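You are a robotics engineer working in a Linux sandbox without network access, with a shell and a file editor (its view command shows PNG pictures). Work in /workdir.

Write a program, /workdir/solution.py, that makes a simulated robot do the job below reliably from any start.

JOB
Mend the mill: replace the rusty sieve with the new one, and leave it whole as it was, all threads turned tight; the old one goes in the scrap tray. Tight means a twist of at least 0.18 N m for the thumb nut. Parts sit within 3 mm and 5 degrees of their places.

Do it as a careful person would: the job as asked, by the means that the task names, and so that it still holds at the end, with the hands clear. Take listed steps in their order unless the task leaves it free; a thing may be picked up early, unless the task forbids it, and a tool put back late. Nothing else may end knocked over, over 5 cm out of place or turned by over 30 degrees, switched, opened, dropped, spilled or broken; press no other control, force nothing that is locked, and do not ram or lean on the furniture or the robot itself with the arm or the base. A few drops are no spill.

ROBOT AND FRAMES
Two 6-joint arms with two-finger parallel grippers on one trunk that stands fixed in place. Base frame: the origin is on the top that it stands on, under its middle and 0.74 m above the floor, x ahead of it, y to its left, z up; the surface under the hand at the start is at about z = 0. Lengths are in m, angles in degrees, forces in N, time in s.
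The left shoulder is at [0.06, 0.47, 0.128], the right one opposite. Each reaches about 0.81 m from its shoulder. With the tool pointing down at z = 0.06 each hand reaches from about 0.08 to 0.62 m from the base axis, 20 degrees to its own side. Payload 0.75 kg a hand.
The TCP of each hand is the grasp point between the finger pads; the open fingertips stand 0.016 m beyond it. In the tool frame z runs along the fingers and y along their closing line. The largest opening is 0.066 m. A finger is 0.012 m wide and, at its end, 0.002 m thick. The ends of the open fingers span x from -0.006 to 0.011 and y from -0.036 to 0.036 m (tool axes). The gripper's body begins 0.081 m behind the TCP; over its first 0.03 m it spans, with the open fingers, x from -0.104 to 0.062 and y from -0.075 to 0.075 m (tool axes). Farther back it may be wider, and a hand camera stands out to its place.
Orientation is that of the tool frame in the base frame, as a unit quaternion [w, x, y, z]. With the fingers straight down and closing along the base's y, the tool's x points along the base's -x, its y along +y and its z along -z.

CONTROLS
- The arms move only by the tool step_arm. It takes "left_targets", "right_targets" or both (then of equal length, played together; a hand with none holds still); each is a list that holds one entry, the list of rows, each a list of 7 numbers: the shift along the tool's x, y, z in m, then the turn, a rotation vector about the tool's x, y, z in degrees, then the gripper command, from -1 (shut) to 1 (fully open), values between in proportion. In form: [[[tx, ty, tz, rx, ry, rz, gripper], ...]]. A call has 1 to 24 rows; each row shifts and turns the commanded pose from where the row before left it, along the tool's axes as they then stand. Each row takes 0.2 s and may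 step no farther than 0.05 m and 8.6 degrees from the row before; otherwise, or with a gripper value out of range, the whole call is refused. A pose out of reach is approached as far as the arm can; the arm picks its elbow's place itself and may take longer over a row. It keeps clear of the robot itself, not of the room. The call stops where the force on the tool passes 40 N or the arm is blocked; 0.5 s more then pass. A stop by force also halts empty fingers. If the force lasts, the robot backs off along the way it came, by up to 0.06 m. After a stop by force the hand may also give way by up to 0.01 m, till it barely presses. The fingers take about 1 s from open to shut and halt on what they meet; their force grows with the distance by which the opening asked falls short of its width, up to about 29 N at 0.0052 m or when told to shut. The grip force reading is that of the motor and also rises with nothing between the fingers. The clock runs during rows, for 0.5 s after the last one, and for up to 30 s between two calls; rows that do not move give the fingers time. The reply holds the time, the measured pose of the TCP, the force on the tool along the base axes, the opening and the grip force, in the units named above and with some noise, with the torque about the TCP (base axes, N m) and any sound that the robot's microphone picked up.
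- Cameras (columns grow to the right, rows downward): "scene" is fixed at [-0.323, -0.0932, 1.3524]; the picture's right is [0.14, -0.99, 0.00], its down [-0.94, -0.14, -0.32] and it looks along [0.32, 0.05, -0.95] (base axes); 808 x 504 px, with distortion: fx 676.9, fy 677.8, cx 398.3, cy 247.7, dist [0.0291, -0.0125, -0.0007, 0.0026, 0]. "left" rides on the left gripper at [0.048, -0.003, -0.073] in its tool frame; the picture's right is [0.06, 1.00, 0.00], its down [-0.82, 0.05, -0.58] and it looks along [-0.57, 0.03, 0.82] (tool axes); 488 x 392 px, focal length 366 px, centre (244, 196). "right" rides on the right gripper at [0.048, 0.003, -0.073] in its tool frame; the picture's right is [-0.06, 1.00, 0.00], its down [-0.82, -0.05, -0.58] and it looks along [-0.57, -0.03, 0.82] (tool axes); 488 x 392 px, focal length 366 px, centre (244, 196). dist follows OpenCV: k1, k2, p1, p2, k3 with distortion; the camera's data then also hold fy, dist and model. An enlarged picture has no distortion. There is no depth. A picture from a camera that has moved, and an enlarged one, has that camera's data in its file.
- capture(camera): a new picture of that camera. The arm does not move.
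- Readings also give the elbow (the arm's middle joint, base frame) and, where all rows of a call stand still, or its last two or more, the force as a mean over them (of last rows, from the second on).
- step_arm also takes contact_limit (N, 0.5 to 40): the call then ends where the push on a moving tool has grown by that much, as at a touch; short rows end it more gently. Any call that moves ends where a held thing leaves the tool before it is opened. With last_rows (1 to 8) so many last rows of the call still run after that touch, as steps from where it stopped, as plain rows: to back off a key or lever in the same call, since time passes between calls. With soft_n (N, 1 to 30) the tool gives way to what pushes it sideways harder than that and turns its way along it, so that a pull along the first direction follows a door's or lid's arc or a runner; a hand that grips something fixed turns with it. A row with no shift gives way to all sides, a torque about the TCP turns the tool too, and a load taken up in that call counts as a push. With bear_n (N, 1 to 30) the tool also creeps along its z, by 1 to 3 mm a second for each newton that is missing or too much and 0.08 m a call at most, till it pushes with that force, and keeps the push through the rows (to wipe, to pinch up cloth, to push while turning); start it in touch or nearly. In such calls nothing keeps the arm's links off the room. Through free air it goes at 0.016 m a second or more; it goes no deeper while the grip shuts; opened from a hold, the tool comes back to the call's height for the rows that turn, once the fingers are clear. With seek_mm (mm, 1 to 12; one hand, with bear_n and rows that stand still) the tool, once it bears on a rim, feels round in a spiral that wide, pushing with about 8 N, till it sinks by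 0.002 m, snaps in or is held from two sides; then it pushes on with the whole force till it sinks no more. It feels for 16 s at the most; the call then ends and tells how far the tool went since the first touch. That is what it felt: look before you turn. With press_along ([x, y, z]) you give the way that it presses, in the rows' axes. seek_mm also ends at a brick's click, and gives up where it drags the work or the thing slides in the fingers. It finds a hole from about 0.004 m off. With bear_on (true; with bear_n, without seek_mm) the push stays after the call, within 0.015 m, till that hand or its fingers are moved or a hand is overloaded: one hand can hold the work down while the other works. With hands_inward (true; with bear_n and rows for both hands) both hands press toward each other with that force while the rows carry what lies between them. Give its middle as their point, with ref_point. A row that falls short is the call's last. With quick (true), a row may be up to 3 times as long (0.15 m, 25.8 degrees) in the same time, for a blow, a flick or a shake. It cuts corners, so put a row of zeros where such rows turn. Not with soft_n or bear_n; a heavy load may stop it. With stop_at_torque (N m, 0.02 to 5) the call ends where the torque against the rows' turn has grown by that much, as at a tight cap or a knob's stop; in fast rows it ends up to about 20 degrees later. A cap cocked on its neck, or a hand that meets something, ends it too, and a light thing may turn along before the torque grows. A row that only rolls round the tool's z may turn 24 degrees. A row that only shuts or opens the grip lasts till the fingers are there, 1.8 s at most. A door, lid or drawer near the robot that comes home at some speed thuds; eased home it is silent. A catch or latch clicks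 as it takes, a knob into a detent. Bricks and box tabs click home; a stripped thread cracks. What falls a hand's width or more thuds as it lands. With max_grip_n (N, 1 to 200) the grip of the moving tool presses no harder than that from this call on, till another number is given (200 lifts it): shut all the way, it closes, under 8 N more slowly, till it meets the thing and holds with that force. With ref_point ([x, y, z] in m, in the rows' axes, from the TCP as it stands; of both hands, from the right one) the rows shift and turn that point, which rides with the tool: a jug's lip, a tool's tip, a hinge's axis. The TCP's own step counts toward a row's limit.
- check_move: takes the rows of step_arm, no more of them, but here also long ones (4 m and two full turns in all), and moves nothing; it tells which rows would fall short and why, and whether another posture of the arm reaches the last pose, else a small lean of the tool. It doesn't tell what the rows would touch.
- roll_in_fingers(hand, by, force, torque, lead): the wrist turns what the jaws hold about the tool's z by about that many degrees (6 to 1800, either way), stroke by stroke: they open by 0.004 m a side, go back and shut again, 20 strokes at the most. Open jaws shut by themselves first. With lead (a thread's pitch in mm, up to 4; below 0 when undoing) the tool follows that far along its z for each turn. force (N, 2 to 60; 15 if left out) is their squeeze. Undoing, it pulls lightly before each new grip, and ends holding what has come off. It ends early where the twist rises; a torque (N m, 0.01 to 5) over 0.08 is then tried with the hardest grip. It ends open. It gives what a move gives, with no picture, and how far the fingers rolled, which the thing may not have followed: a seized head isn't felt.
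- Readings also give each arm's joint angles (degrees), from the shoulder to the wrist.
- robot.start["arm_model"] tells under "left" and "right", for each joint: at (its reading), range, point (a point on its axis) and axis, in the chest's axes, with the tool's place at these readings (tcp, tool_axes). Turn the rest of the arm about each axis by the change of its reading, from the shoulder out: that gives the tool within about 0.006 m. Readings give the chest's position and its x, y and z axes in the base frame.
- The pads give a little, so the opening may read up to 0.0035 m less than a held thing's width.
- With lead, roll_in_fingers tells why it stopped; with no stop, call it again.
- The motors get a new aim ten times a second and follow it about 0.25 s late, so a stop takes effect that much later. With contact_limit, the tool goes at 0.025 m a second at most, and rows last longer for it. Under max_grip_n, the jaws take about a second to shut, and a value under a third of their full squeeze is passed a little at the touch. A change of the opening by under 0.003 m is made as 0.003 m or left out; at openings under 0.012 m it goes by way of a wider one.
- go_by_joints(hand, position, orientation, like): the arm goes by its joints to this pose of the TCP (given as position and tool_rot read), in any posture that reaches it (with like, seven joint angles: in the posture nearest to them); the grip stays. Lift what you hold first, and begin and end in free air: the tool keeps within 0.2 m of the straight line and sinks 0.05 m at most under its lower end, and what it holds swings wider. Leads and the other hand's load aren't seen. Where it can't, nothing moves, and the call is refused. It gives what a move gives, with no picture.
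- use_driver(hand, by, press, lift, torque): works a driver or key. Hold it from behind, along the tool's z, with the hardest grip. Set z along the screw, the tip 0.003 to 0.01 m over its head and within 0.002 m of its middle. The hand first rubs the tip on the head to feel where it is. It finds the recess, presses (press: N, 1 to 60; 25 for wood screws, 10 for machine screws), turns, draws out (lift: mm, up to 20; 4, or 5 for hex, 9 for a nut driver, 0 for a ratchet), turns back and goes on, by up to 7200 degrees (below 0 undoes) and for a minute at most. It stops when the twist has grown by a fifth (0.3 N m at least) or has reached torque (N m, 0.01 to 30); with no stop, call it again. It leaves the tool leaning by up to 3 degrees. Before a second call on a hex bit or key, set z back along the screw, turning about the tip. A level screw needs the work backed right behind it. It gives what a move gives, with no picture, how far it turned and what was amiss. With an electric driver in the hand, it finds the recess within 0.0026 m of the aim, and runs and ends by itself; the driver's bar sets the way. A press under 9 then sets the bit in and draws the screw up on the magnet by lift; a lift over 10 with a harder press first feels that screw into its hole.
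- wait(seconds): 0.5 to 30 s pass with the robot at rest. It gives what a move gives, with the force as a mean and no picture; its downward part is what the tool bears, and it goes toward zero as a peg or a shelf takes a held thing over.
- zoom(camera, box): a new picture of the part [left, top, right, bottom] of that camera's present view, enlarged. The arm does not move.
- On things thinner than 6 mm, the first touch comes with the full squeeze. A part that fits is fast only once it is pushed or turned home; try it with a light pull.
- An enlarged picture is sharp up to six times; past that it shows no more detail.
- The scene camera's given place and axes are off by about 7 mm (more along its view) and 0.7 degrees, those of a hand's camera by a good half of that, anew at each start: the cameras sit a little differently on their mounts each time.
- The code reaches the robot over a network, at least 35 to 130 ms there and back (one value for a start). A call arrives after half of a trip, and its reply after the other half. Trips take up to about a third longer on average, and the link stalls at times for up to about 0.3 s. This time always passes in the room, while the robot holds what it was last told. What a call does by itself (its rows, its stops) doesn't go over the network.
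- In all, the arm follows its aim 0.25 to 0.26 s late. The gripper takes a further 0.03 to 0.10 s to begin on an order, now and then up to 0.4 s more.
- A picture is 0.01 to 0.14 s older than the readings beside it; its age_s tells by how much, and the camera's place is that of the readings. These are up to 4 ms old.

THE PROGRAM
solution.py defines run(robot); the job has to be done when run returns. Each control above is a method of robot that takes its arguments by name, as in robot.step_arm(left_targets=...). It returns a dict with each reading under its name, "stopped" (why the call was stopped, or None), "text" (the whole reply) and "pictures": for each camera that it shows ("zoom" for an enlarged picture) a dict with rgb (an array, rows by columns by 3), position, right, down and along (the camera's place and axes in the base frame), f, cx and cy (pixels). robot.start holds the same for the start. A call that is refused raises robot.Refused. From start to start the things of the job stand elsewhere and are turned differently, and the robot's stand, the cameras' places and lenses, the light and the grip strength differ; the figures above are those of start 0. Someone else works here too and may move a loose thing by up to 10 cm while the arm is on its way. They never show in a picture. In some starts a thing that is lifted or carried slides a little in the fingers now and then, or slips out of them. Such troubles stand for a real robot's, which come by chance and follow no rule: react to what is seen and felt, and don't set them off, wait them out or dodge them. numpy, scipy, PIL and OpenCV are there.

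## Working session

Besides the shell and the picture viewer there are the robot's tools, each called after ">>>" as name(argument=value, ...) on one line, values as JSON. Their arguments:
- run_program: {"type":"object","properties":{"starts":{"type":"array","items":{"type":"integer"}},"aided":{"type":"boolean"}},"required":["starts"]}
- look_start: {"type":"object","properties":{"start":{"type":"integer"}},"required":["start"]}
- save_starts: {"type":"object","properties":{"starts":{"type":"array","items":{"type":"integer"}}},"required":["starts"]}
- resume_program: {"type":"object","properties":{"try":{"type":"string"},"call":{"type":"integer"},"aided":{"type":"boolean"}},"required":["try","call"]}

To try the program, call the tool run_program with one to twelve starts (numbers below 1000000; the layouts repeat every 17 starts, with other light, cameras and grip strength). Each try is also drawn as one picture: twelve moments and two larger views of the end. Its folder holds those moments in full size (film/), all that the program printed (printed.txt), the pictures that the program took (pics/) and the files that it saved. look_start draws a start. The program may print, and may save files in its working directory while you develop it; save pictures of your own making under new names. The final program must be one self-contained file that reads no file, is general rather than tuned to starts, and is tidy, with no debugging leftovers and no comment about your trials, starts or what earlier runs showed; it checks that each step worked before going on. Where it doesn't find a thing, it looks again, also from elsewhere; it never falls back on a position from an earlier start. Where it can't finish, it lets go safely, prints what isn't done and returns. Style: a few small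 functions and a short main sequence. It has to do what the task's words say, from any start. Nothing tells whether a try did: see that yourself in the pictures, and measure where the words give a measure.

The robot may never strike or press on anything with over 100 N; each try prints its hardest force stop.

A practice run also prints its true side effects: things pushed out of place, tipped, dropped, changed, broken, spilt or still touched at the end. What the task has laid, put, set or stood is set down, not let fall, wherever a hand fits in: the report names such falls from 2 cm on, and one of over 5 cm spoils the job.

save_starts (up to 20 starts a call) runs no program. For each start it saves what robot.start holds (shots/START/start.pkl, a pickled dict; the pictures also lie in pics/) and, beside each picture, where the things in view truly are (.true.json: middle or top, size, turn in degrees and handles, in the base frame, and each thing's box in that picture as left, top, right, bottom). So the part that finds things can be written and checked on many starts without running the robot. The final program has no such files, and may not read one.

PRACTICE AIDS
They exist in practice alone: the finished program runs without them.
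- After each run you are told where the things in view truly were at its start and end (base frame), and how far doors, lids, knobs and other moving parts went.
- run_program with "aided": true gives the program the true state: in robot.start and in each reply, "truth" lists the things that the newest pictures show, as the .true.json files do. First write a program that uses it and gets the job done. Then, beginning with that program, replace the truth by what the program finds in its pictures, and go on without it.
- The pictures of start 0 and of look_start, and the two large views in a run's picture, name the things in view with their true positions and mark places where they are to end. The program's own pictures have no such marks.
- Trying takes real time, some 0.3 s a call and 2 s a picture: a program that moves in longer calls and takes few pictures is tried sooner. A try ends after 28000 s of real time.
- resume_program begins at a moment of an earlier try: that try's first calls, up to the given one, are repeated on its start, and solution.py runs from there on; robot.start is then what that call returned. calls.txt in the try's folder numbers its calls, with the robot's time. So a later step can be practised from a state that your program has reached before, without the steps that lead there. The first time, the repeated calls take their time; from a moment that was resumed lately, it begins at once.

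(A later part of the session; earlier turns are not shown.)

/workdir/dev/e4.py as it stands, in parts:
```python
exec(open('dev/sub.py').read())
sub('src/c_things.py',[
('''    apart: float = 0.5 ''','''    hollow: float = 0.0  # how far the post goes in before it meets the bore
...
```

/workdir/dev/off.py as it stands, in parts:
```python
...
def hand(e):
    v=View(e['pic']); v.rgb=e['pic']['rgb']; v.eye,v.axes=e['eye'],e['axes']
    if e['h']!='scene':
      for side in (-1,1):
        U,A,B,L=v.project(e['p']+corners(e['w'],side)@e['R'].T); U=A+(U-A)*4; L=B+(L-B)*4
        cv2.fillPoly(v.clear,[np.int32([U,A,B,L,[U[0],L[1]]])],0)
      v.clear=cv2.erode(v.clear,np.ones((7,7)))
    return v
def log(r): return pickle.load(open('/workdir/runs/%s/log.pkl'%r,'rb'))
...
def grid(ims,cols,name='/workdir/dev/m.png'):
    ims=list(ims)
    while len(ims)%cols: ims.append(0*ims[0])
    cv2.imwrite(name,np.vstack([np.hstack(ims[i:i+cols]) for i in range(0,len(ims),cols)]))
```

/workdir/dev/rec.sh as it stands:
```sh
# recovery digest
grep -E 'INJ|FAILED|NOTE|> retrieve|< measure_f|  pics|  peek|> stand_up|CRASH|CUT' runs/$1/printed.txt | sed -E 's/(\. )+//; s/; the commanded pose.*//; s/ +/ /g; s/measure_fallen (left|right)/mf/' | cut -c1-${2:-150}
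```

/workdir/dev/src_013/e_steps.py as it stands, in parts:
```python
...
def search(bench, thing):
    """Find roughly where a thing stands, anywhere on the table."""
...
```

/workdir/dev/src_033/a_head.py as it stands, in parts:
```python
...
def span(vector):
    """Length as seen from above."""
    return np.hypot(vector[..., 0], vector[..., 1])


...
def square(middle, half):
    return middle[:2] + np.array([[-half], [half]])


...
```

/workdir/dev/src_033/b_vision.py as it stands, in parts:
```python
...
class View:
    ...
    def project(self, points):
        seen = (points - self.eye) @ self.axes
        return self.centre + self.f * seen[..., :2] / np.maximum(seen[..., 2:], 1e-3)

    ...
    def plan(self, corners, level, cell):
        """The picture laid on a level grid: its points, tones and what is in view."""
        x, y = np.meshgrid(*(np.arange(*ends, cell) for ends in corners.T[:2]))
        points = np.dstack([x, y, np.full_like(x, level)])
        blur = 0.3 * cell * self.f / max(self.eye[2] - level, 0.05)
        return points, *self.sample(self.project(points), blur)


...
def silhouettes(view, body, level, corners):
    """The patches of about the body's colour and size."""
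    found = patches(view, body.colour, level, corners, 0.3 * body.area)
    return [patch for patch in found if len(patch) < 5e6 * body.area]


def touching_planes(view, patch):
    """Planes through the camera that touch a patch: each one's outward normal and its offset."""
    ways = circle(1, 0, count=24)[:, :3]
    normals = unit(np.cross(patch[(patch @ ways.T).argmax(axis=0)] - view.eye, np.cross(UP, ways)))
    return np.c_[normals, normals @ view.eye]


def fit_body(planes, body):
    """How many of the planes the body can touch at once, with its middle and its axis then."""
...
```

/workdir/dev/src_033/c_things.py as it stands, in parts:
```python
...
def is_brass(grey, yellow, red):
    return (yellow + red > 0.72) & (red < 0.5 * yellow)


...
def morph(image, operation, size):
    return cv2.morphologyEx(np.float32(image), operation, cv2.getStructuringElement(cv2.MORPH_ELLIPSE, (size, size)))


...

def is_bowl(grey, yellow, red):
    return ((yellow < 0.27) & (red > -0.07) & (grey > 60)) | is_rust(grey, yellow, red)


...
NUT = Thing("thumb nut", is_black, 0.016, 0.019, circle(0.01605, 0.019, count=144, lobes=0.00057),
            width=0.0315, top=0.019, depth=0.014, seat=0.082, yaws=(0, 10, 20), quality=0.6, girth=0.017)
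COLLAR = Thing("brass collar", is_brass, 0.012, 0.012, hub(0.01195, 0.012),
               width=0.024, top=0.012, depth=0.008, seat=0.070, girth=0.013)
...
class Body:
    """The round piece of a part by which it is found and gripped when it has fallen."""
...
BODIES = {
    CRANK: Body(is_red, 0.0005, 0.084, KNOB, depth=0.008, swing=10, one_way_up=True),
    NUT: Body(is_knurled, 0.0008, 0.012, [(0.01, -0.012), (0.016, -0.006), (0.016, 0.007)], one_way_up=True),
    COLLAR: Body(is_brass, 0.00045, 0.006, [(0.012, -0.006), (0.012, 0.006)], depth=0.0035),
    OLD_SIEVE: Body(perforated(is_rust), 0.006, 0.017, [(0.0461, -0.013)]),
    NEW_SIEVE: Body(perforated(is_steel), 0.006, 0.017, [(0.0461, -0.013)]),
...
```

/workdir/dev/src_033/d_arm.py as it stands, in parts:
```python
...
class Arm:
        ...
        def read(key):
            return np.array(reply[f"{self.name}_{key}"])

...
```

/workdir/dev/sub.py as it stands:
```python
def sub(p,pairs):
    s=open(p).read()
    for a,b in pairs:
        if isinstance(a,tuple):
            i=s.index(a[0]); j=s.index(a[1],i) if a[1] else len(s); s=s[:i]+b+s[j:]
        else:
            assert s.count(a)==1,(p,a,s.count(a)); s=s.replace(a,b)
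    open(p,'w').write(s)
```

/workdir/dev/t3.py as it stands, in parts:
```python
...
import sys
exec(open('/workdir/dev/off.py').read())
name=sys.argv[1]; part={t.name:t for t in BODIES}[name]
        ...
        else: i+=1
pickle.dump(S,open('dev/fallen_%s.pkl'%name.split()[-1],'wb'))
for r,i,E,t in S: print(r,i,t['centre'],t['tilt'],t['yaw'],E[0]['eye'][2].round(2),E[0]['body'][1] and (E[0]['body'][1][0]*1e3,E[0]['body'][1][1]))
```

```bash
cd /workdir && cat > dev/t4.py <<'E'
import sys
exec(open('/workdir/dev/off.py').read())
key=sys.argv[1]; part=dict(collar=COLLAR,nut=NUT)[key]; b=BODIES[part]
S=pickle.load(open('dev/fallen_%s.pkl'%key,'rb'))
if key=='collar':
    for r,i in (('034_start12',113),('034_start1',92),('034_start9',93)):
        L=log(r); t=[t for e in L[i:i+4] for t in e['truth'] if t['name']==part.name][0]; S.append((r,i,L[i:i+4],t))
ims=[]
for r,i,E,t in S:
    c=np.array(t['centre']); ch=[]
    for e in E:
        v=hand(e); pts,tones,clear=v.plan(square(c,0.035),c[2],0.001)
        rgb=cv2.remap(v.rgb,v.project(cv2.resize(pts,None,fx=3,fy=3)).astype(np.float32),None,cv2.INTER_CUBIC)[:210,:210,::-1].copy()
        f=silhouettes(v,b,c[2],square(c,0.16)); f.sort(key=lambda p:span(p.mean(0)-c)); ch.append([touching_planes(v,p) for p in f[:2]]+[np.zeros((0,4))])
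        for p in f[:2]:
            u=np.int32(((p[:,:2]-pts[0,0,:2])*1e3+.5)*3); cv2.polylines(rgb,[cv2.convexHull(u)],True,(0,255,0),1)
        cv2.putText(rgb,r[9:]+':%d'%i,(2,12),0,0.45,(255,255,0)); ims.append(rgb)
    fits=[fit_body(p,b) for p in map(np.vstack,product(*ch)) if len(p)>24]
    q=max(fits,key=lambda f:f[0],default=None); print(r,i,[len(x)-1 for x in ch],q and (q[0].round(),q[1]*1e3,q[2],np.degrees(np.arccos(q[2][2])).round()),c*1e3,t['tilt'])
grid(ims,8)
E
python3 dev/t4.py collar
```

```text
033_start40 110 [1, 1, 1, 1] (np.float64(77.0), array([298.43, 229.99,  10.84]), array([-0.93, -0.36,  0.07]), np.float64(86.0)) [299. 234.  11.] 90
033_start40 114 [1, 1, 1, 1] (np.float64(79.0), array([298.99, 230.11,  10.87]), array([-0.93, -0.36,  0.07]), np.float64(86.0)) [299. 234.  11.] 90
034_start1 63 [0, 0, 1, 1] (np.float64(19.0), array([ 200.43, -100.11,   48.64]), array([-0.75,  0.51,  0.42]), np.float64(65.0)) [ 197. -103.   50.] 90
034_start12 74 [0, 0, 1, 1] (np.float64(27.0), array([153.32,  82.19,  49.12]), array([0.78, 0.6 , 0.15]), np.float64(81.0)) [154.  80.  50.] 90
034_start5 63 [1, 1, 0, 0] (np.float64(22.0), array([246.79, 163.18,   8.41]), array([0.54, 0.81, 0.24]), np.float64(76.0)) [249. 167.   6.] 0
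034_start6 64 [1, 1, 1, 1] (np.float64(75.0), array([144.92,  23.31,  50.31]), array([-0.79,  0.13,  0.6 ]), np.float64(53.0)) [147.  25.  45.] 180
034_start6 79 [1, 1, 1, 1] (np.float64(80.0), array([145.36,  23.17,  48.28]), array([0.41, 0.16, 0.9 ]), np.float64(26.0)) [147.  25.  45.] 180
034_start9 63 [1, 0, 1, 1] (np.float64(38.0), array([173.18, 138.12,  52.8 ]), array([0.72, 0.69, 0.08]), np.float64(85.0)) [169. 139.  50.] 90
034_start9 97 [1, 0, 0, 1] (np.float64(31.0), array([173.34, 139.69,  53.55]), array([0.24, 0.97, 0.08]), np.float64(85.0)) [169. 139.  50.] 90
034_start12 113 [0, 0, 1, 1] (np.float64(27.0), array([152.99,  84.35,  51.6 ]), array([0.64, 0.68, 0.35]), np.float64(69.0)) [154.  82.  50.] 90
034_start1 92 [0, 1, 1, 1] (np.float64(28.0), array([ 201.64, -104.38,   55.37]), array([-0.03,  1.  ,  0.06]), np.float64(87.0)) [ 197. -103.   50.] 90
034_start9 93 [1, 0, 1, 1] (np.float64(38.0), array([172.75, 138.64,  53.02]), array([0.7 , 0.7 , 0.14]), np.float64(82.0)) [169. 139.  50.] 90
```

View /workdir/dev/m.png

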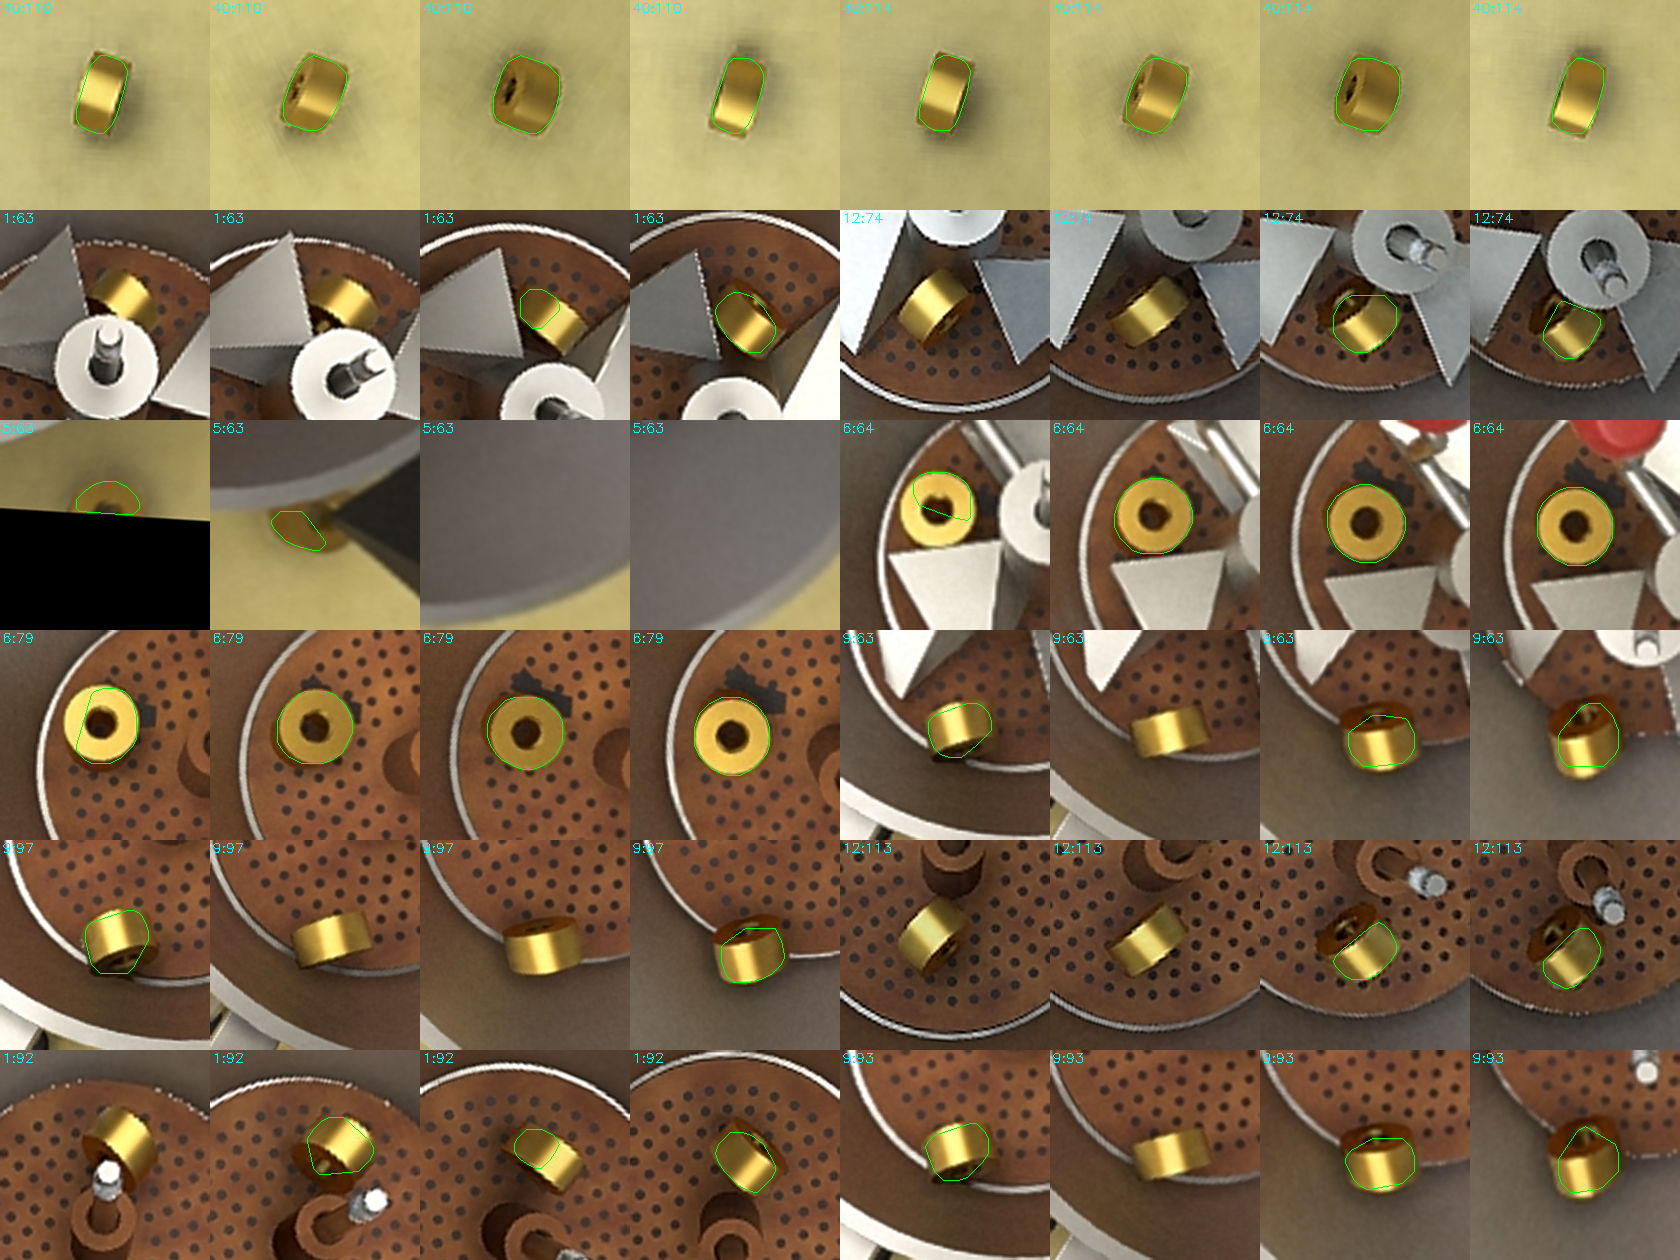

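```bash
cd /workdir && python3 - <<'E'
exec(open('dev/sub.py').read())
sub('src/c_things.py',[('def is_bowl(','''def is_polished(grey, yellow, red):
    """A test for brass with its highlights and reflections, on a plan with millimetre cells."""
    brass = is_brass(grey, yellow, red) | ((yellow > 0.55) & (yellow + red > 1.05))
    return morph(morph(brass, cv2.MORPH_OPEN, 3), cv2.MORPH_CLOSE, 13) > 0


def is_bowl('''),('COLLAR: Body(is_brass,','COLLAR: Body(is_polished,')])
E
python3 dev/t4.py collar
```

```text
033_start40 110 [1, 1, 1, 1] (np.float64(76.0), array([298.48, 229.93,  10.85]), array([-0.93, -0.36,  0.07]), np.float64(86.0)) [299. 234.  11.] 90
033_start40 114 [1, 1, 1, 1] (np.float64(79.0), array([298.99, 230.09,  10.87]), array([-0.93, -0.36,  0.07]), np.float64(86.0)) [299. 234.  11.] 90
034_start1 63 [1, 1, 1, 1] (np.float64(41.0), array([ 201.53, -103.8 ,   53.87]), array([ 0.63, -0.77,  0.03]), np.float64(88.0)) [ 197. -103.   50.] 90
034_start12 74 [1, 1, 1, 1] (np.float64(67.0), array([150.01,  79.01,  54.07]), array([-0.69, -0.72,  0.09]), np.float64(85.0)) [154.  80.  50.] 90
034_start5 63 [1, 1, 0, 0] (np.float64(22.0), array([246.79, 163.18,   8.41]), array([0.54, 0.81, 0.24]), np.float64(76.0)) [249. 167.   6.] 0
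034_start6 64 [1, 1, 1, 1] (np.float64(76.0), array([144.84,  23.28,  49.16]), array([0.16, 0.23, 0.96]), np.float64(16.0)) [147.  25.  45.] 180
034_start6 79 [1, 1, 1, 1] (np.float64(84.0), array([145.31,  23.23,  45.54]), array([-0.03,  0.03,  1.  ]), np.float64(3.0)) [147.  25.  45.] 180
034_start9 63 [1, 1, 1, 1] (np.float64(71.0), array([172.96, 137.42,  50.61]), array([-0.25, -0.96,  0.13]), np.float64(82.0)) [169. 139.  50.] 90
034_start9 97 [1, 1, 1, 1] (np.float64(70.0), array([173.37, 138.32,  51.92]), array([-0.33, -0.94,  0.11]), np.float64(84.0)) [169. 139.  50.] 90
034_start12 113 [1, 1, 1, 1] (np.float64(71.0), array([149.88,  80.33,  52.79]), array([-0.66, -0.75,  0.05]), np.float64(87.0)) [154.  82.  50.] 90
034_start1 92 [1, 1, 1, 1] (np.float64(71.0), array([ 201.31, -103.15,   52.41]), array([-0.66,  0.75,  0.04]), np.float64(87.0)) [ 197. -103.   50.] 90
034_start9 93 [1, 1, 1, 1] (np.float64(71.0), array([173.02, 138.07,  50.42]), array([-0.36, -0.93,  0.05]), np.float64(87.0)) [169. 139.  50.] 90
```

View /workdir/dev/m.png

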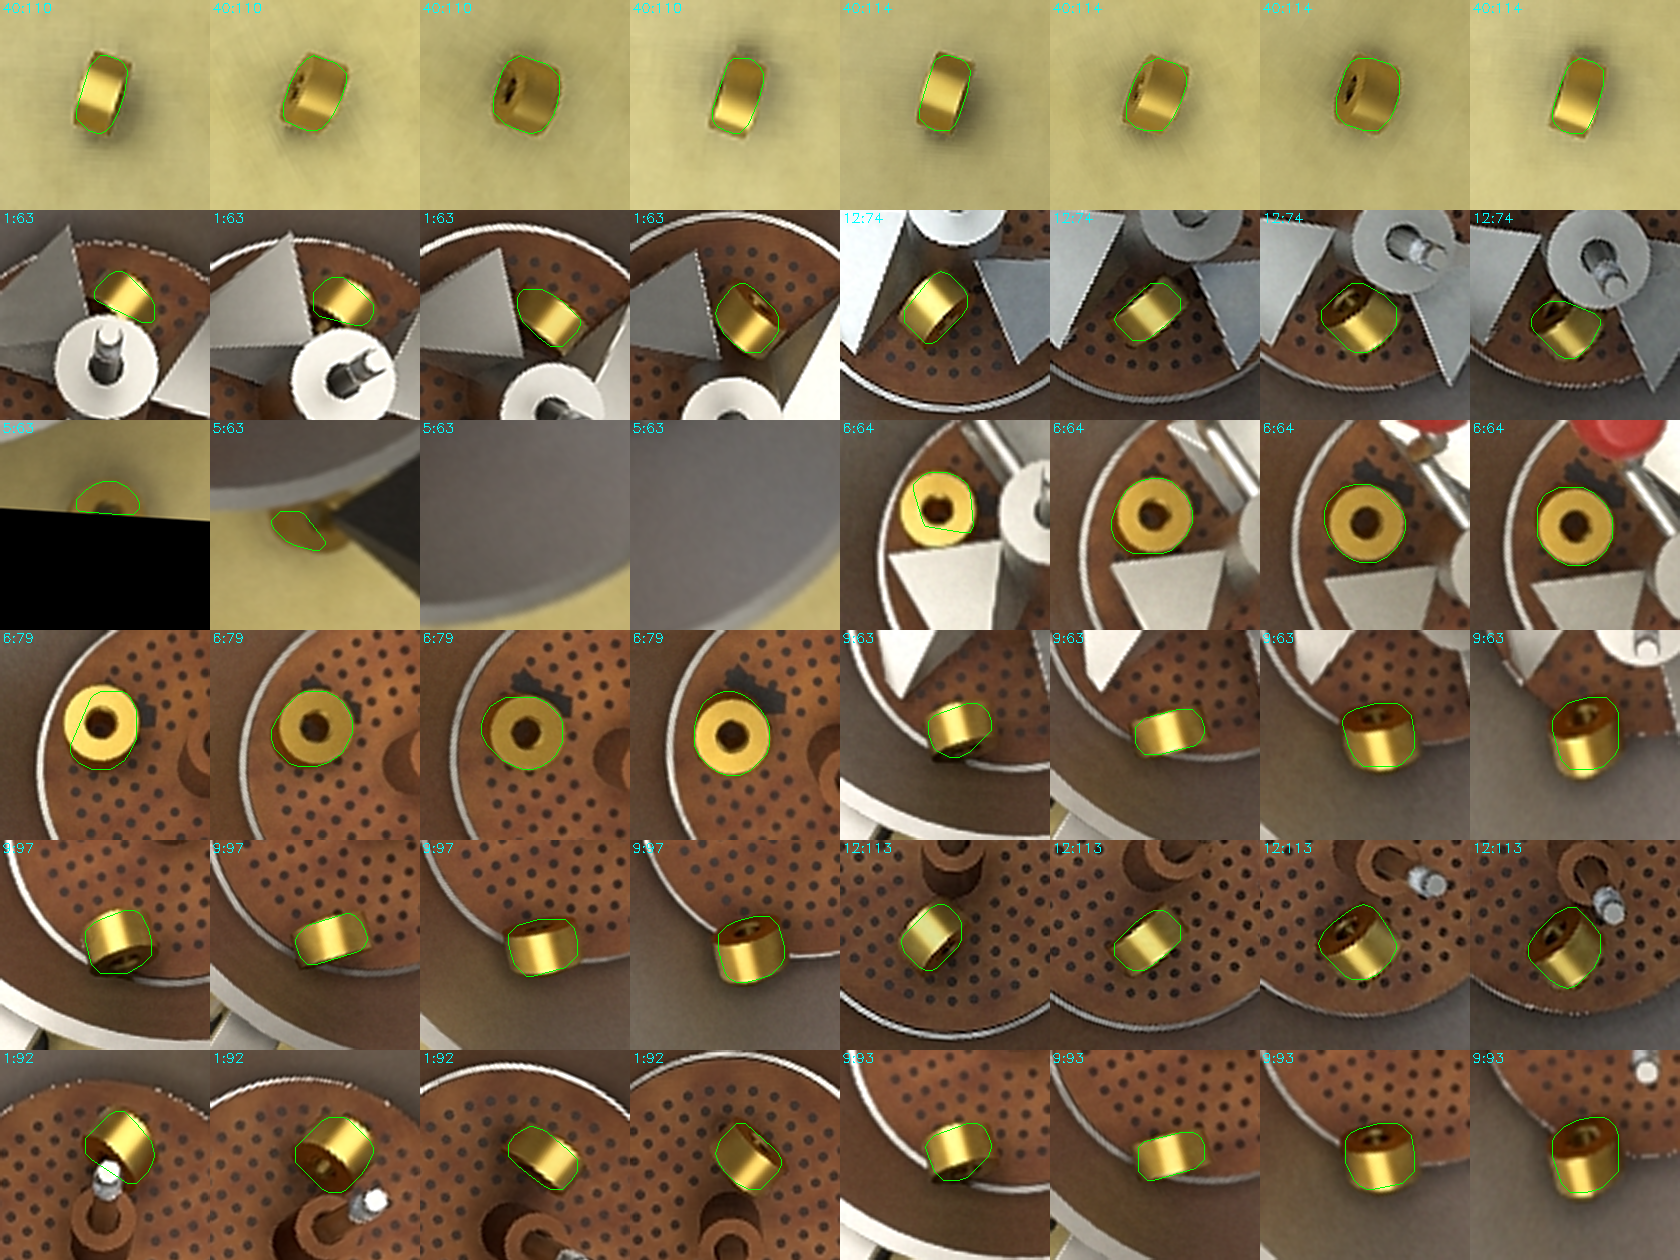

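```bash
cd /workdir && python3 dev/t4.py nut; sh dev/rec.sh 034_start14 | head -30
```

```text
021_start20 7 [2, 1, 1, 2] (np.float64(46.0), array([173.4 ,  83.89,  56.45]), array([ 0.5 , -0.74,  0.46]), np.float64(63.0)) [174.  85.  54.] 90
021_start20 59 [2, 1, 1, 2] (np.float64(51.0), array([170.98,  86.74,  51.07]), array([-0.12,  0.99,  0.09]), np.float64(85.0)) [172.  86.  54.] 90
034_start14 46 [2, 2, 2, 2] (np.float64(55.0), array([ 250.06, -116.06,   43.54]), array([-0.41, -0.58,  0.71]), np.float64(45.0)) [ 247. -123.   49.] 180
034_start14 65 [2, 2, 2, 1] (np.float64(47.0), array([ 252.76, -120.33,   43.6 ]), array([ 0.8 , -0.19, -0.57]), np.float64(125.0)) [ 246. -124.   49.] 180
034_start8 46 [2, 2, 1, 1] (np.float64(41.0), array([223.99, -64.3 ,  56.2 ]), array([ 0.21, -0.65, -0.73]), np.float64(137.0)) [221. -65.  57.] 100
034_start8 62 [2, 2, 1, 1] (np.float64(54.0), array([218.93, -64.72,  55.7 ]), array([-0.57,  0.82,  0.05]), np.float64(87.0)) [218. -63.  54.] 90
034_start8 66 [1, 1, 1, 1] (np.float64(49.0), array([219.85, -65.38,  55.47]), array([-0.35,  0.91,  0.22]), np.float64(77.0)) [218. -63.  54.] 90
 225.0 #203 INJECTED DROP thumb nut 0.066
 228.8 #205 FAILED the thumb nut slipped from the fingers
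 231.9 #207 > retrieve thumb nut
 249.4 #221 < mf thumb nut [ 203.1 -104.2 50. ] 0.33 = [ 250.1 -116.3 43.7] [-340.3 -650.1 679.3]
 249.4 #221 pics 46 .. {'centre': [0.247, -0.123, 0.049], 'yaw': -37.0, 'tilt': 180}
 346.0 #309 > retrieve thumb nut
 365.4 #324 < mf thumb nut [ 203.1 -104.2 50. ] 0.33 = [ 250.9 -119.6 42.4] [-283. -921.1 267.3]
 365.4 #324 pics 61 .. {'centre': [0.246, -0.124, 0.049], 'yaw': -37.0, 'tilt': 180}
 379.0 #333 < mf thumb nut [ 250.9 -119.6 42.4] 0.22 = [ 253.3 -120.1 42. ] [ 487.2 491.3 -722. ]
 379.0 #333 pics 65 .. {'centre': [0.246, -0.124, 0.049], 'yaw': -37.0, 'tilt': 180}
 379.0 #333 > stand_up right thumb nut [ 253.3 -120.1 42. ] [ 487.2 491.3 -722. ]
 416.2 #358 NOTE ['stopped in row 2 (right hand): the force on the tool passed its limit at 40 N (the readings are from after the stop)
 421.5 #363 > retrieve thumb nut
 675.8 #592 INJECTED DROP brass collar 0.151
 679.4 #594 FAILED the brass collar slipped from the fingers
 683.5 #596 > retrieve brass collar
 800.1 #709 FAILED the thumb nut is not on the post
 810.2 #716 > retrieve thumb nut
 824.0 #730 FAILED the thumb nut is not on the post
 834.5 #737 > retrieve thumb nut
 848.5 #751 FAILED the thumb nut is not on the post
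 858.8 #758 > retrieve thumb nut
 873.2 #772 FAILED the thumb nut is not on the post
 883.5 #779 > retrieve thumb nut
 898.2 #793 FAILED the thumb nut is not on the post
 907.6 #799 > retrieve thumb nut
 921.5 #813 FAILED the thumb nut is not on the post
 921.5 #813 CUT SHORT
```

View /workdir/dev/m.png

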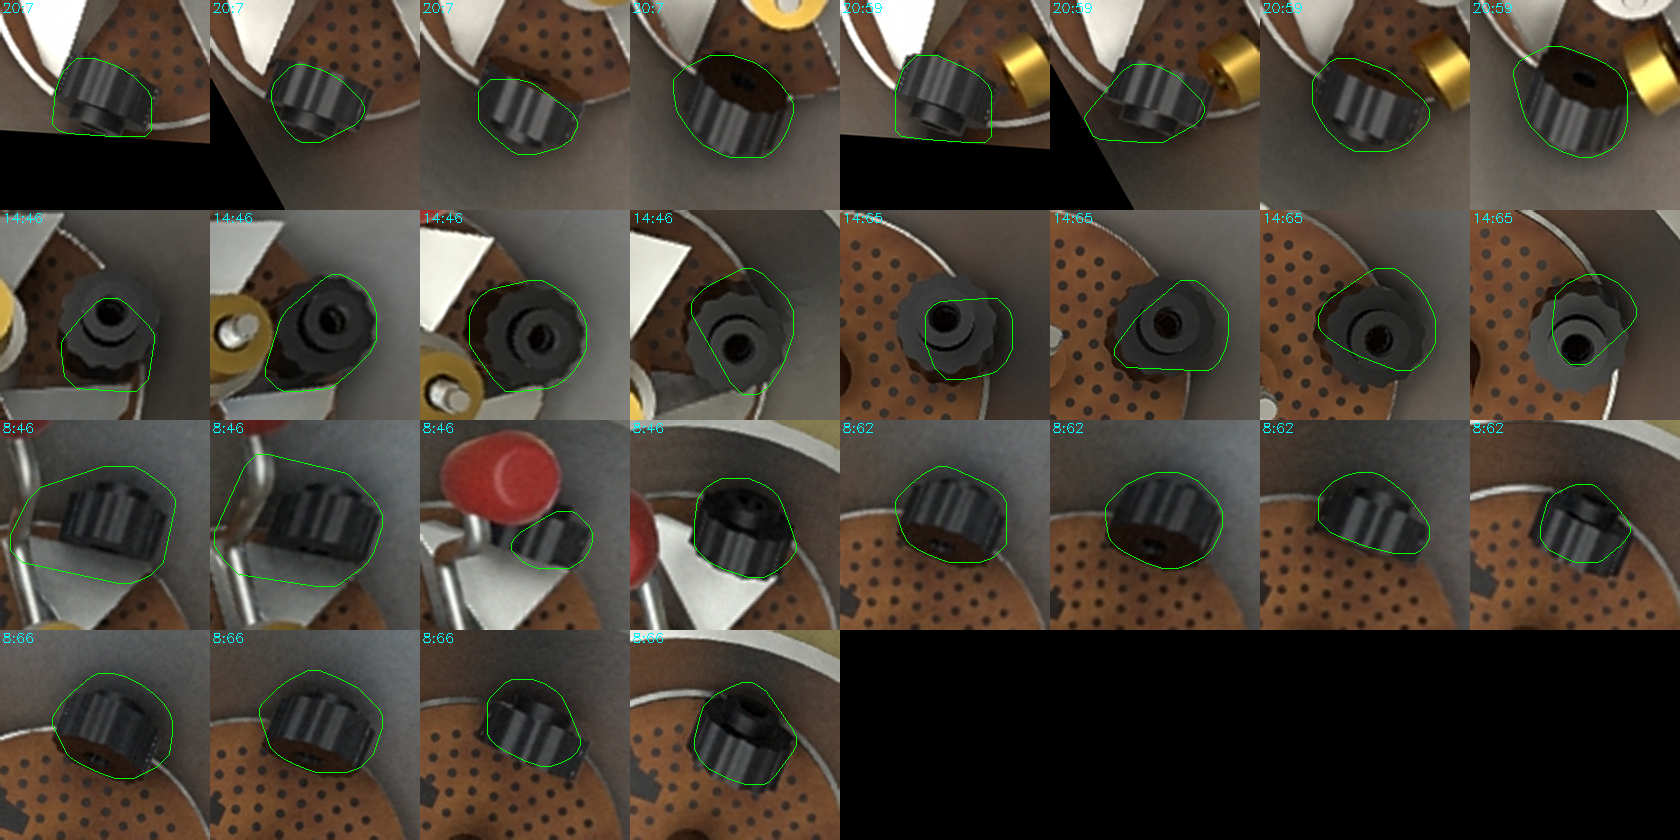

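```bash
cd /workdir && sed -n '/#333 .*stand_up/,/#380/p' runs/034_start14/printed.txt | cut -c1-220 | head -24; grep -n -B32 "#709 .*FAILED" runs/034_start14/printed.txt | cut -c1-220
```

```text
 379.0 #333 . > stand_up right thumb nut [ 253.3 -120.1   42. ] [ 487.2  491.3 -722. ]
 379.0 #333 . . > free_spot right thumb nut
 379.0 #333 . . < free_spot right thumb nut = [ 310.  -495.     0.2]
 392.7 #342 . . < sink right [ 259.1 -121.9   51.5] = None 0.1,2.1,58.1|9,6 -0.2,1.3,45.6|9,6 0.2,0.4,33.5|9,6 0.4,0.3,21.7|9,5 -1.5,3.4,17.4|15,15
 398.8 #347 . . < rise right 0.03 = None -0.7,-0.7,-22.1|-12,-9 -0.4,0.6,-9.6|-9,-9 -0.9,-0.0,0.5|-9,-9
 404.1 #350 . . > set_down right [ 310.  -495.     0.2] 40
 416.2 #358 . . . . NOTE ['stopped in row 2 (right hand): the force on the tool passed its limit at 40 N (the readings are from after the stop); the commanded pose is now the measured one']
 416.2 #358 . . . < sink right [ 310.  -500.2   22.2] = None 0.6,-1.6,49.7|4,5 1.2,-1.3,37.6|4,6 1.3,0.8,24.4|3,6 1.2,-0.2,16.1|7,19 1.9,-0.5,15.6|0,2
 421.5 #363 . . . < rise right 0.025 = None -2.2,1.6,-16.9|-3,-10 -0.8,0.9,-4.0|-4,-10 0.4,0.1,0.6|-4,-9
 421.5 #363 > retrieve thumb nut
 421.5 #363 . > locate right mill
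 429.1 #369 . . < find_in mill 0.0001621 = Fit([ 201.8 -104.8    0.2] tilt 0.3 q 0.96 seen 0.99) pic 69 true [204 -63   0] yaw -94.0 tilt 0
 429.1 #369 . < locate right mill = [ 202.2 -104.9    0.2]
 429.1 #369 . > stands_at right thumb nut [ 202.2 -104.9   89.7]
 429.1 #370 . . < fit_thing thumb nut [ 202.2 -104.9   89.7] = Fit([ 202.8 -105.5   90.1] tilt 0.0 q 0.43 seen 1.00) pic 70 true [ 308 -478    0] yaw 67.0 tilt 180
 429.1 #370 . < stands_at right thumb nut [ 202.2 -104.9   89.7] = False
 433.7 #373 . < find_in thumb nut 0.0001621 = Fit([ 311.3 -472.1   -1.3] tilt 0.0 q 0.98 seen 1.00) pic 71 true [ 308 -478    0] yaw 67.0 tilt 180
 437.8 #377 . < find_in thumb nut 0.0001621 = Fit([ 311.6 -473.8   -3.3] tilt 0.1 q 1.00 seen 1.00) pic 72 true [ 308 -478    0] yaw 67.0 tilt 180
 437.8 #377 . > stands_at right thumb nut [ 311.6 -473.8    1.2]
 437.8 #378 . . < fit_thing thumb nut [ 311.6 -473.8    1.2] = Fit([ 311.7 -473.7   -3.4] tilt 0.0 q 1.00 seen 1.00) pic 73 true [ 308 -478    0] yaw 67.0 tilt 180
 437.8 #378 . < stands_at right thumb nut [ 311.6 -473.8    1.2] = True
 437.8 #378 > take_apart 
 437.8 #378 ATTEMPT 2 1
 437.8 #378 > scrap_sieve 
347- 732.4 #645 . . < sink right [ 204.  -100.9  113.8] = None 0.3,1.1,24.0|9,6 0.3,-0.0,12.4|9,6 0.7,0.2,5.8|11,5 0.7,0.3,3.4|12,6 0.1,0.2,0.9|10,5 0.5,0.4,-0.4|9,6
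348- 735.0 #648 . . < sink right [ 204.  -100.9  105.8] = None 0.0,-0.1,4.7|9,6 0.1,-0.9,2.1|10,5 0.2,-0.8,0.1|10,7
349- 740.1 #654 . . < sink right [ 204.  -100.9   88.8] = None 0.3,-0.8,8.6|9,6 0.4,-0.8,3.4|10,6 0.3,-0.5,2.5|11,8 0.5,-0.6,1.1|12,8 0.5,-0.4,0.9|13,12 0.5,-0.4,0.5|15,18
350- 744.6 #658 . < rise right 0.025 = None 0.7,2.6,-13.7|-9,-8 0.2,0.7,-2.1|-9,-9
351- 744.6 #658 . > stands_at right brass collar [ 202.7 -104.7   70.2]
352- 744.6 #659 . . < fit_thing brass collar [ 202.7 -104.7   70.2] = Fit([ 203.2 -104.6   70.1] tilt 0.1 q 0.90 seen 1.00) pic 116 true [ 202 -111   70] yaw -88.0 tilt 1
353- 744.6 #659 . < stands_at right brass collar [ 202.7 -104.7   70.2] = True
354- 744.6 #659 > put_on thumb nut
355- 744.6 #659 . > locate right mill
356- 749.1 #663 . . < find_in mill 0.0001621 = Fit([ 201.4 -104.6    0.4] tilt 0.3 q 0.94 seen 1.00) pic 117 true [204 -63   0] yaw -94.0 tilt 0
357- 749.1 #663 . < locate right mill = [ 201.8 -104.8    0.4]
358- 749.1 #663 . > pick right thumb nut
359- 749.1 #663 . . > locate right thumb nut
360- 753.5 #666 . . . < find_in thumb nut 0.0001621 = Fit([ 310.7 -472.2   -0.8] tilt 0.1 q 0.96 seen 1.00) pic 118 true [ 308 -478    0] yaw 67.0 tilt 180
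361- 757.8 #670 . . . < find_in thumb nut 0.0001621 = Fit([ 311.5 -473.9   -3.1] tilt 0.0 q 1.00 seen 1.00) pic 119 true [ 308 -478    0] yaw 67.0 tilt 180
362- 757.8 #670 . . < locate right thumb nut = [ 311.5 -473.9   -3.1]
363- 763.5 #676 . . < fit_thing thumb nut [ 311.5 -473.9   -3.1] = Fit([ 311.8 -474.4   -2.8] tilt 0.2 q 1.00 seen 1.00) pic 120 true [ 308 -478    0] yaw 67.0 tilt 180
364- 769.0 #681 . . < sink right [ 311.8 -474.4   18.2] = None 0.8,-0.2,21.2|4,6 1.7,-0.8,10.4|4,6 0.5,-0.8,5.4|4,7 -0.7,-0.7,2.7|5,7 -0.9,1.1,0.5|5,14
365- 774.9 #687 . . < rise right 0.012 = None -0.9,1.0,0.4|5,15 -0.7,0.9,0.4|4,12 -0.7,0.8,0.3|4,11 -0.1,-0.2,0.3|4,11 -0.6,0.8,-0.8|-4,-10
366- 774.9 #687 . > slip_on right 90
367- 782.6 #693 . . < fit_thing thumb nut [ 203.1 -102.4  126.5] = Fit([ 203.1 -102.1  126.6] tilt 0.8 q 0.92 seen 0.58) pic 121 true [ 203 -109  131] yaw 157.0 tilt 179
368- 782.6 #693 . . hold [ 1.3  0.  21.6] -> [ 1.1 -0.1 21.4] w 0.0285 tilt [-0.2 -0.7  0. ]
369- 782.6 #693 . . > mill_stands right
370- 782.6 #694 . . . < fit_thing mill [ 201.8 -104.8    0.2] = Fit([ 201.9 -104.7   -0.2] tilt 0.1 q 0.91 seen 0.27) pic 122 true [204 -63   0] yaw -94.0 tilt 0
371- 782.6 #694 . . < mill_stands right = True
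372- 787.9 #699 . . < sink right [ 201.9 -103.6  116.2] = None 0.5,-0.1,20.8|9,6 0.4,-0.4,9.3|9,6 0.4,0.8,6.3|11,6 0.4,0.5,2.6|9,6 0.1,0.4,0.5|9,6
373- 790.4 #702 . . < sink right [ 201.9 -103.6  108.2] = None -0.1,-0.8,4.2|9,5 -0.0,-0.0,1.4|9,6 -0.0,0.6,0.4|9,6
374- 791.2 #703 . . < sink right [ 201.9 -103.6  110.7] = None 0.0,-0.1,-3.8|9,6
375- 791.2 #703 . > tighten right
376- 796.1 #705 . . < roll right 175.5 = None twist 0.07 push 3 w 0.0285
377- 800.1 #708 . . < roll right -174.8 = None twist 0.01 push -4 w 0.0456
378- 800.1 #709 . . . < fit_thing thumb nut [ 201.9 -104.8   89.3] = Fit([ 202.2 -109.    86.8] tilt 0.0 q 0.20 seen 1.00) pic 123 true [ 202 -112   82] yaw -18.0 tilt 180
379: 800.1 #709 . . . FAILED the thumb nut is not on the post
```

```bash
cd /workdir && python3 - <<'E'
import re,glob,collections,numpy as np
Z=collections.defaultdict(list)
for f in glob.glob('runs/03*/printed.txt'):
    for l in open(f):
        m=re.search(r'< find_in (thumb nut|brass collar|crank|new sieve|rusty sieve) (\S+) = Fit\(\[ *(\S+) +(\S+) +(\S+) *\] .* q (\S+) .*true \[ *(\S+) +(\S+) +(\S+)\] yaw \S+ tilt (\d+)',l)
        if m and float(m[2])!=0 and abs(float(m[3])-float(m[7]))<25 and abs(float(m[4])-float(m[8]))<25 and int(m[9])<2: Z[m[1],m[10]].append(float(m[5])-1e3*float(m[2]))
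for k,v in Z.items(): print(k,len(v),np.percentile(v,[0,1,10,50,90,99,100]).round(1))
E
for s in 7 5 9; do echo == $s; sh dev/rec.sh 034_start$s 170 | head -22; done
```

```text
('brass collar', '0') 78 [-2.7 -2.5 -1.4 -0.5  1.   2.6  2.7]
('new sieve', '0') 80 [-1.6 -1.6 -0.6  1.3  2.6  3.3  3.5]
('crank', '0') 83 [-2.3 -2.3 -1.4  0.3  1.6  1.8  2.1]
('thumb nut', '0') 70 [-3.8 -3.7 -2.9 -1.6  0.9  1.3  1.3]
('rusty sieve', '0') 24 [-1.4 -1.4 -1.3 -0.5  3.   4.3  4.5]
('brass collar', '180') 8 [-1.4 -1.4 -1.2 -0.8  0.7  0.8  0.8]
('thumb nut', '180') 4 [-3.5 -3.5 -3.4 -2.4 -1.1 -1.  -1. ]
== 7
 547.1 #514 FAILED the crank has shifted in the fingers
 575.9 #539 > retrieve crank
 698.0 #657 INJECTED DROP brass collar 0.141
 702.1 #659 FAILED the brass collar slipped from the fingers
 705.9 #660 > retrieve brass collar
 794.6 #750 INJECTED DROP thumb nut 0.106
 799.6 #752 FAILED the thumb nut slipped from the fingers
 804.1 #754 > retrieve thumb nut
 829.6 #777 NOTE ['stopped in row 5 (left hand): the force on the tool passed its limit at 56 N (the readings are from after the stop)
 829.6 #777 FAILED the left arm met something
 839.8 #784 > retrieve thumb nut
 860.5 #806 NOTE ['stopped in row 5 (left hand): the force on the tool passed its limit at 40 N (the readings are from after the stop)
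 860.5 #806 FAILED the left arm met something
 870.1 #813 > retrieve thumb nut
 890.8 #835 NOTE ['stopped in row 5 (left hand): the force on the tool passed its limit at 46 N (the readings are from after the stop)
 890.8 #835 FAILED the left arm met something
 900.8 #842 > retrieve thumb nut
 921.5 #864 NOTE ['stopped in row 5 (left hand): the force on the tool passed its limit at 58 N (the readings are from after the stop)
 921.5 #864 FAILED the left arm met something
 931.8 #871 > retrieve thumb nut
 952.5 #893 NOTE ['stopped in row 5 (left hand): the force on the tool passed its limit at 40 N (the readings are from after the stop)
 952.5 #893 FAILED the left arm met something
== 5
 293.6 #272 INJECTED DROP brass collar 0.145
 297.6 #274 FAILED the brass collar slipped from the fingers
 300.2 #276 > retrieve brass collar
 313.9 #290 pics 63 .. {'centre': [0.249, 0.167, 0.006], 'yaw': -83.0, 'tilt': 0}
 460.9 #423 NOTE ['stopped in row 5 (right hand): the held thing left the tool
 460.9 #423 FAILED the new sieve slipped from the fingers
 464.1 #424 > retrieve new sieve
 641.0 #593 NOTE ['stopped in row 5 (left hand): the force on the tool passed its limit at 40 N (the readings are from after the stop)
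 641.0 #593 FAILED the left arm met something
 650.2 #600 > retrieve brass collar
 674.8 #626 NOTE ['stopped in row 3 (left hand): the force on the tool passed its limit at 40 N (the readings are from after the stop)
 679.4 #631 FAILED the left hand does not get to its place
 689.9 #639 > retrieve brass collar
 714.6 #665 FAILED the left hand does not get to its place
 725.2 #673 > retrieve brass collar
 750.6 #699 FAILED the left hand does not get to its place
 761.1 #707 > retrieve brass collar
1004.6 #909 NOTE ['stopped in row 14 (left hand): the torque grew by the amount asked
1013.4 #918 NOTE ['stopped in row 3 (left hand): the torque grew by the amount asked
== 9
 289.1 #268 INJECTED DROP brass collar 0.115
 293.7 #270 FAILED the brass collar slipped from the fingers
 295.3 #271 > retrieve brass collar
 307.9 #283 < mf brass collar [190.4 87.5 50. ] 0.33 = [173.1 138.2 52.8] [635.5 754.9 161.7]
 307.9 #283 pics 63 .. {'centre': [0.169, 0.139, 0.05], 'yaw': 165.0, 'tilt': 90}
 352.7 #324 > retrieve brass collar
 367.0 #337 pics 74 .. {'centre': [0.169, 0.139, 0.05], 'yaw': 165.0, 'tilt': 90}
 382.9 #349 pics 80 .. {'centre': [0.169, 0.139, 0.05], 'yaw': 165.0, 'tilt': 90}
 397.0 #359 pics 85 .. {'centre': [0.169, 0.139, 0.05], 'yaw': 165.0, 'tilt': 90}
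 408.1 #366 NOTE ['stopped in row 1 (left hand): the force on the tool passed its limit at 45 N (the readings are from after the stop)
 408.1 #366 FAILED the left arm met something
 414.8 #371 > retrieve brass collar
 425.4 #382 < mf brass collar [190.4 87.5 50. ] 0.33 = [172.8 138.7 52.8] [721.6 687.7 79.7]
 425.4 #382 pics 93 .. {'centre': [0.169, 0.139, 0.05], 'yaw': 165.0, 'tilt': 90}
 437.5 #391 pics 97 .. {'centre': [0.169, 0.139, 0.05], 'yaw': 165.0, 'tilt': 90}
 437.5 #391 > stand_up left brass collar [172.8 138.7 52.8] [721.6 687.7 79.7]
 482.3 #425 > retrieve brass collar
 938.6 #822 NOTE ['stopped in row 6 (left hand): the torque grew by the amount asked
```

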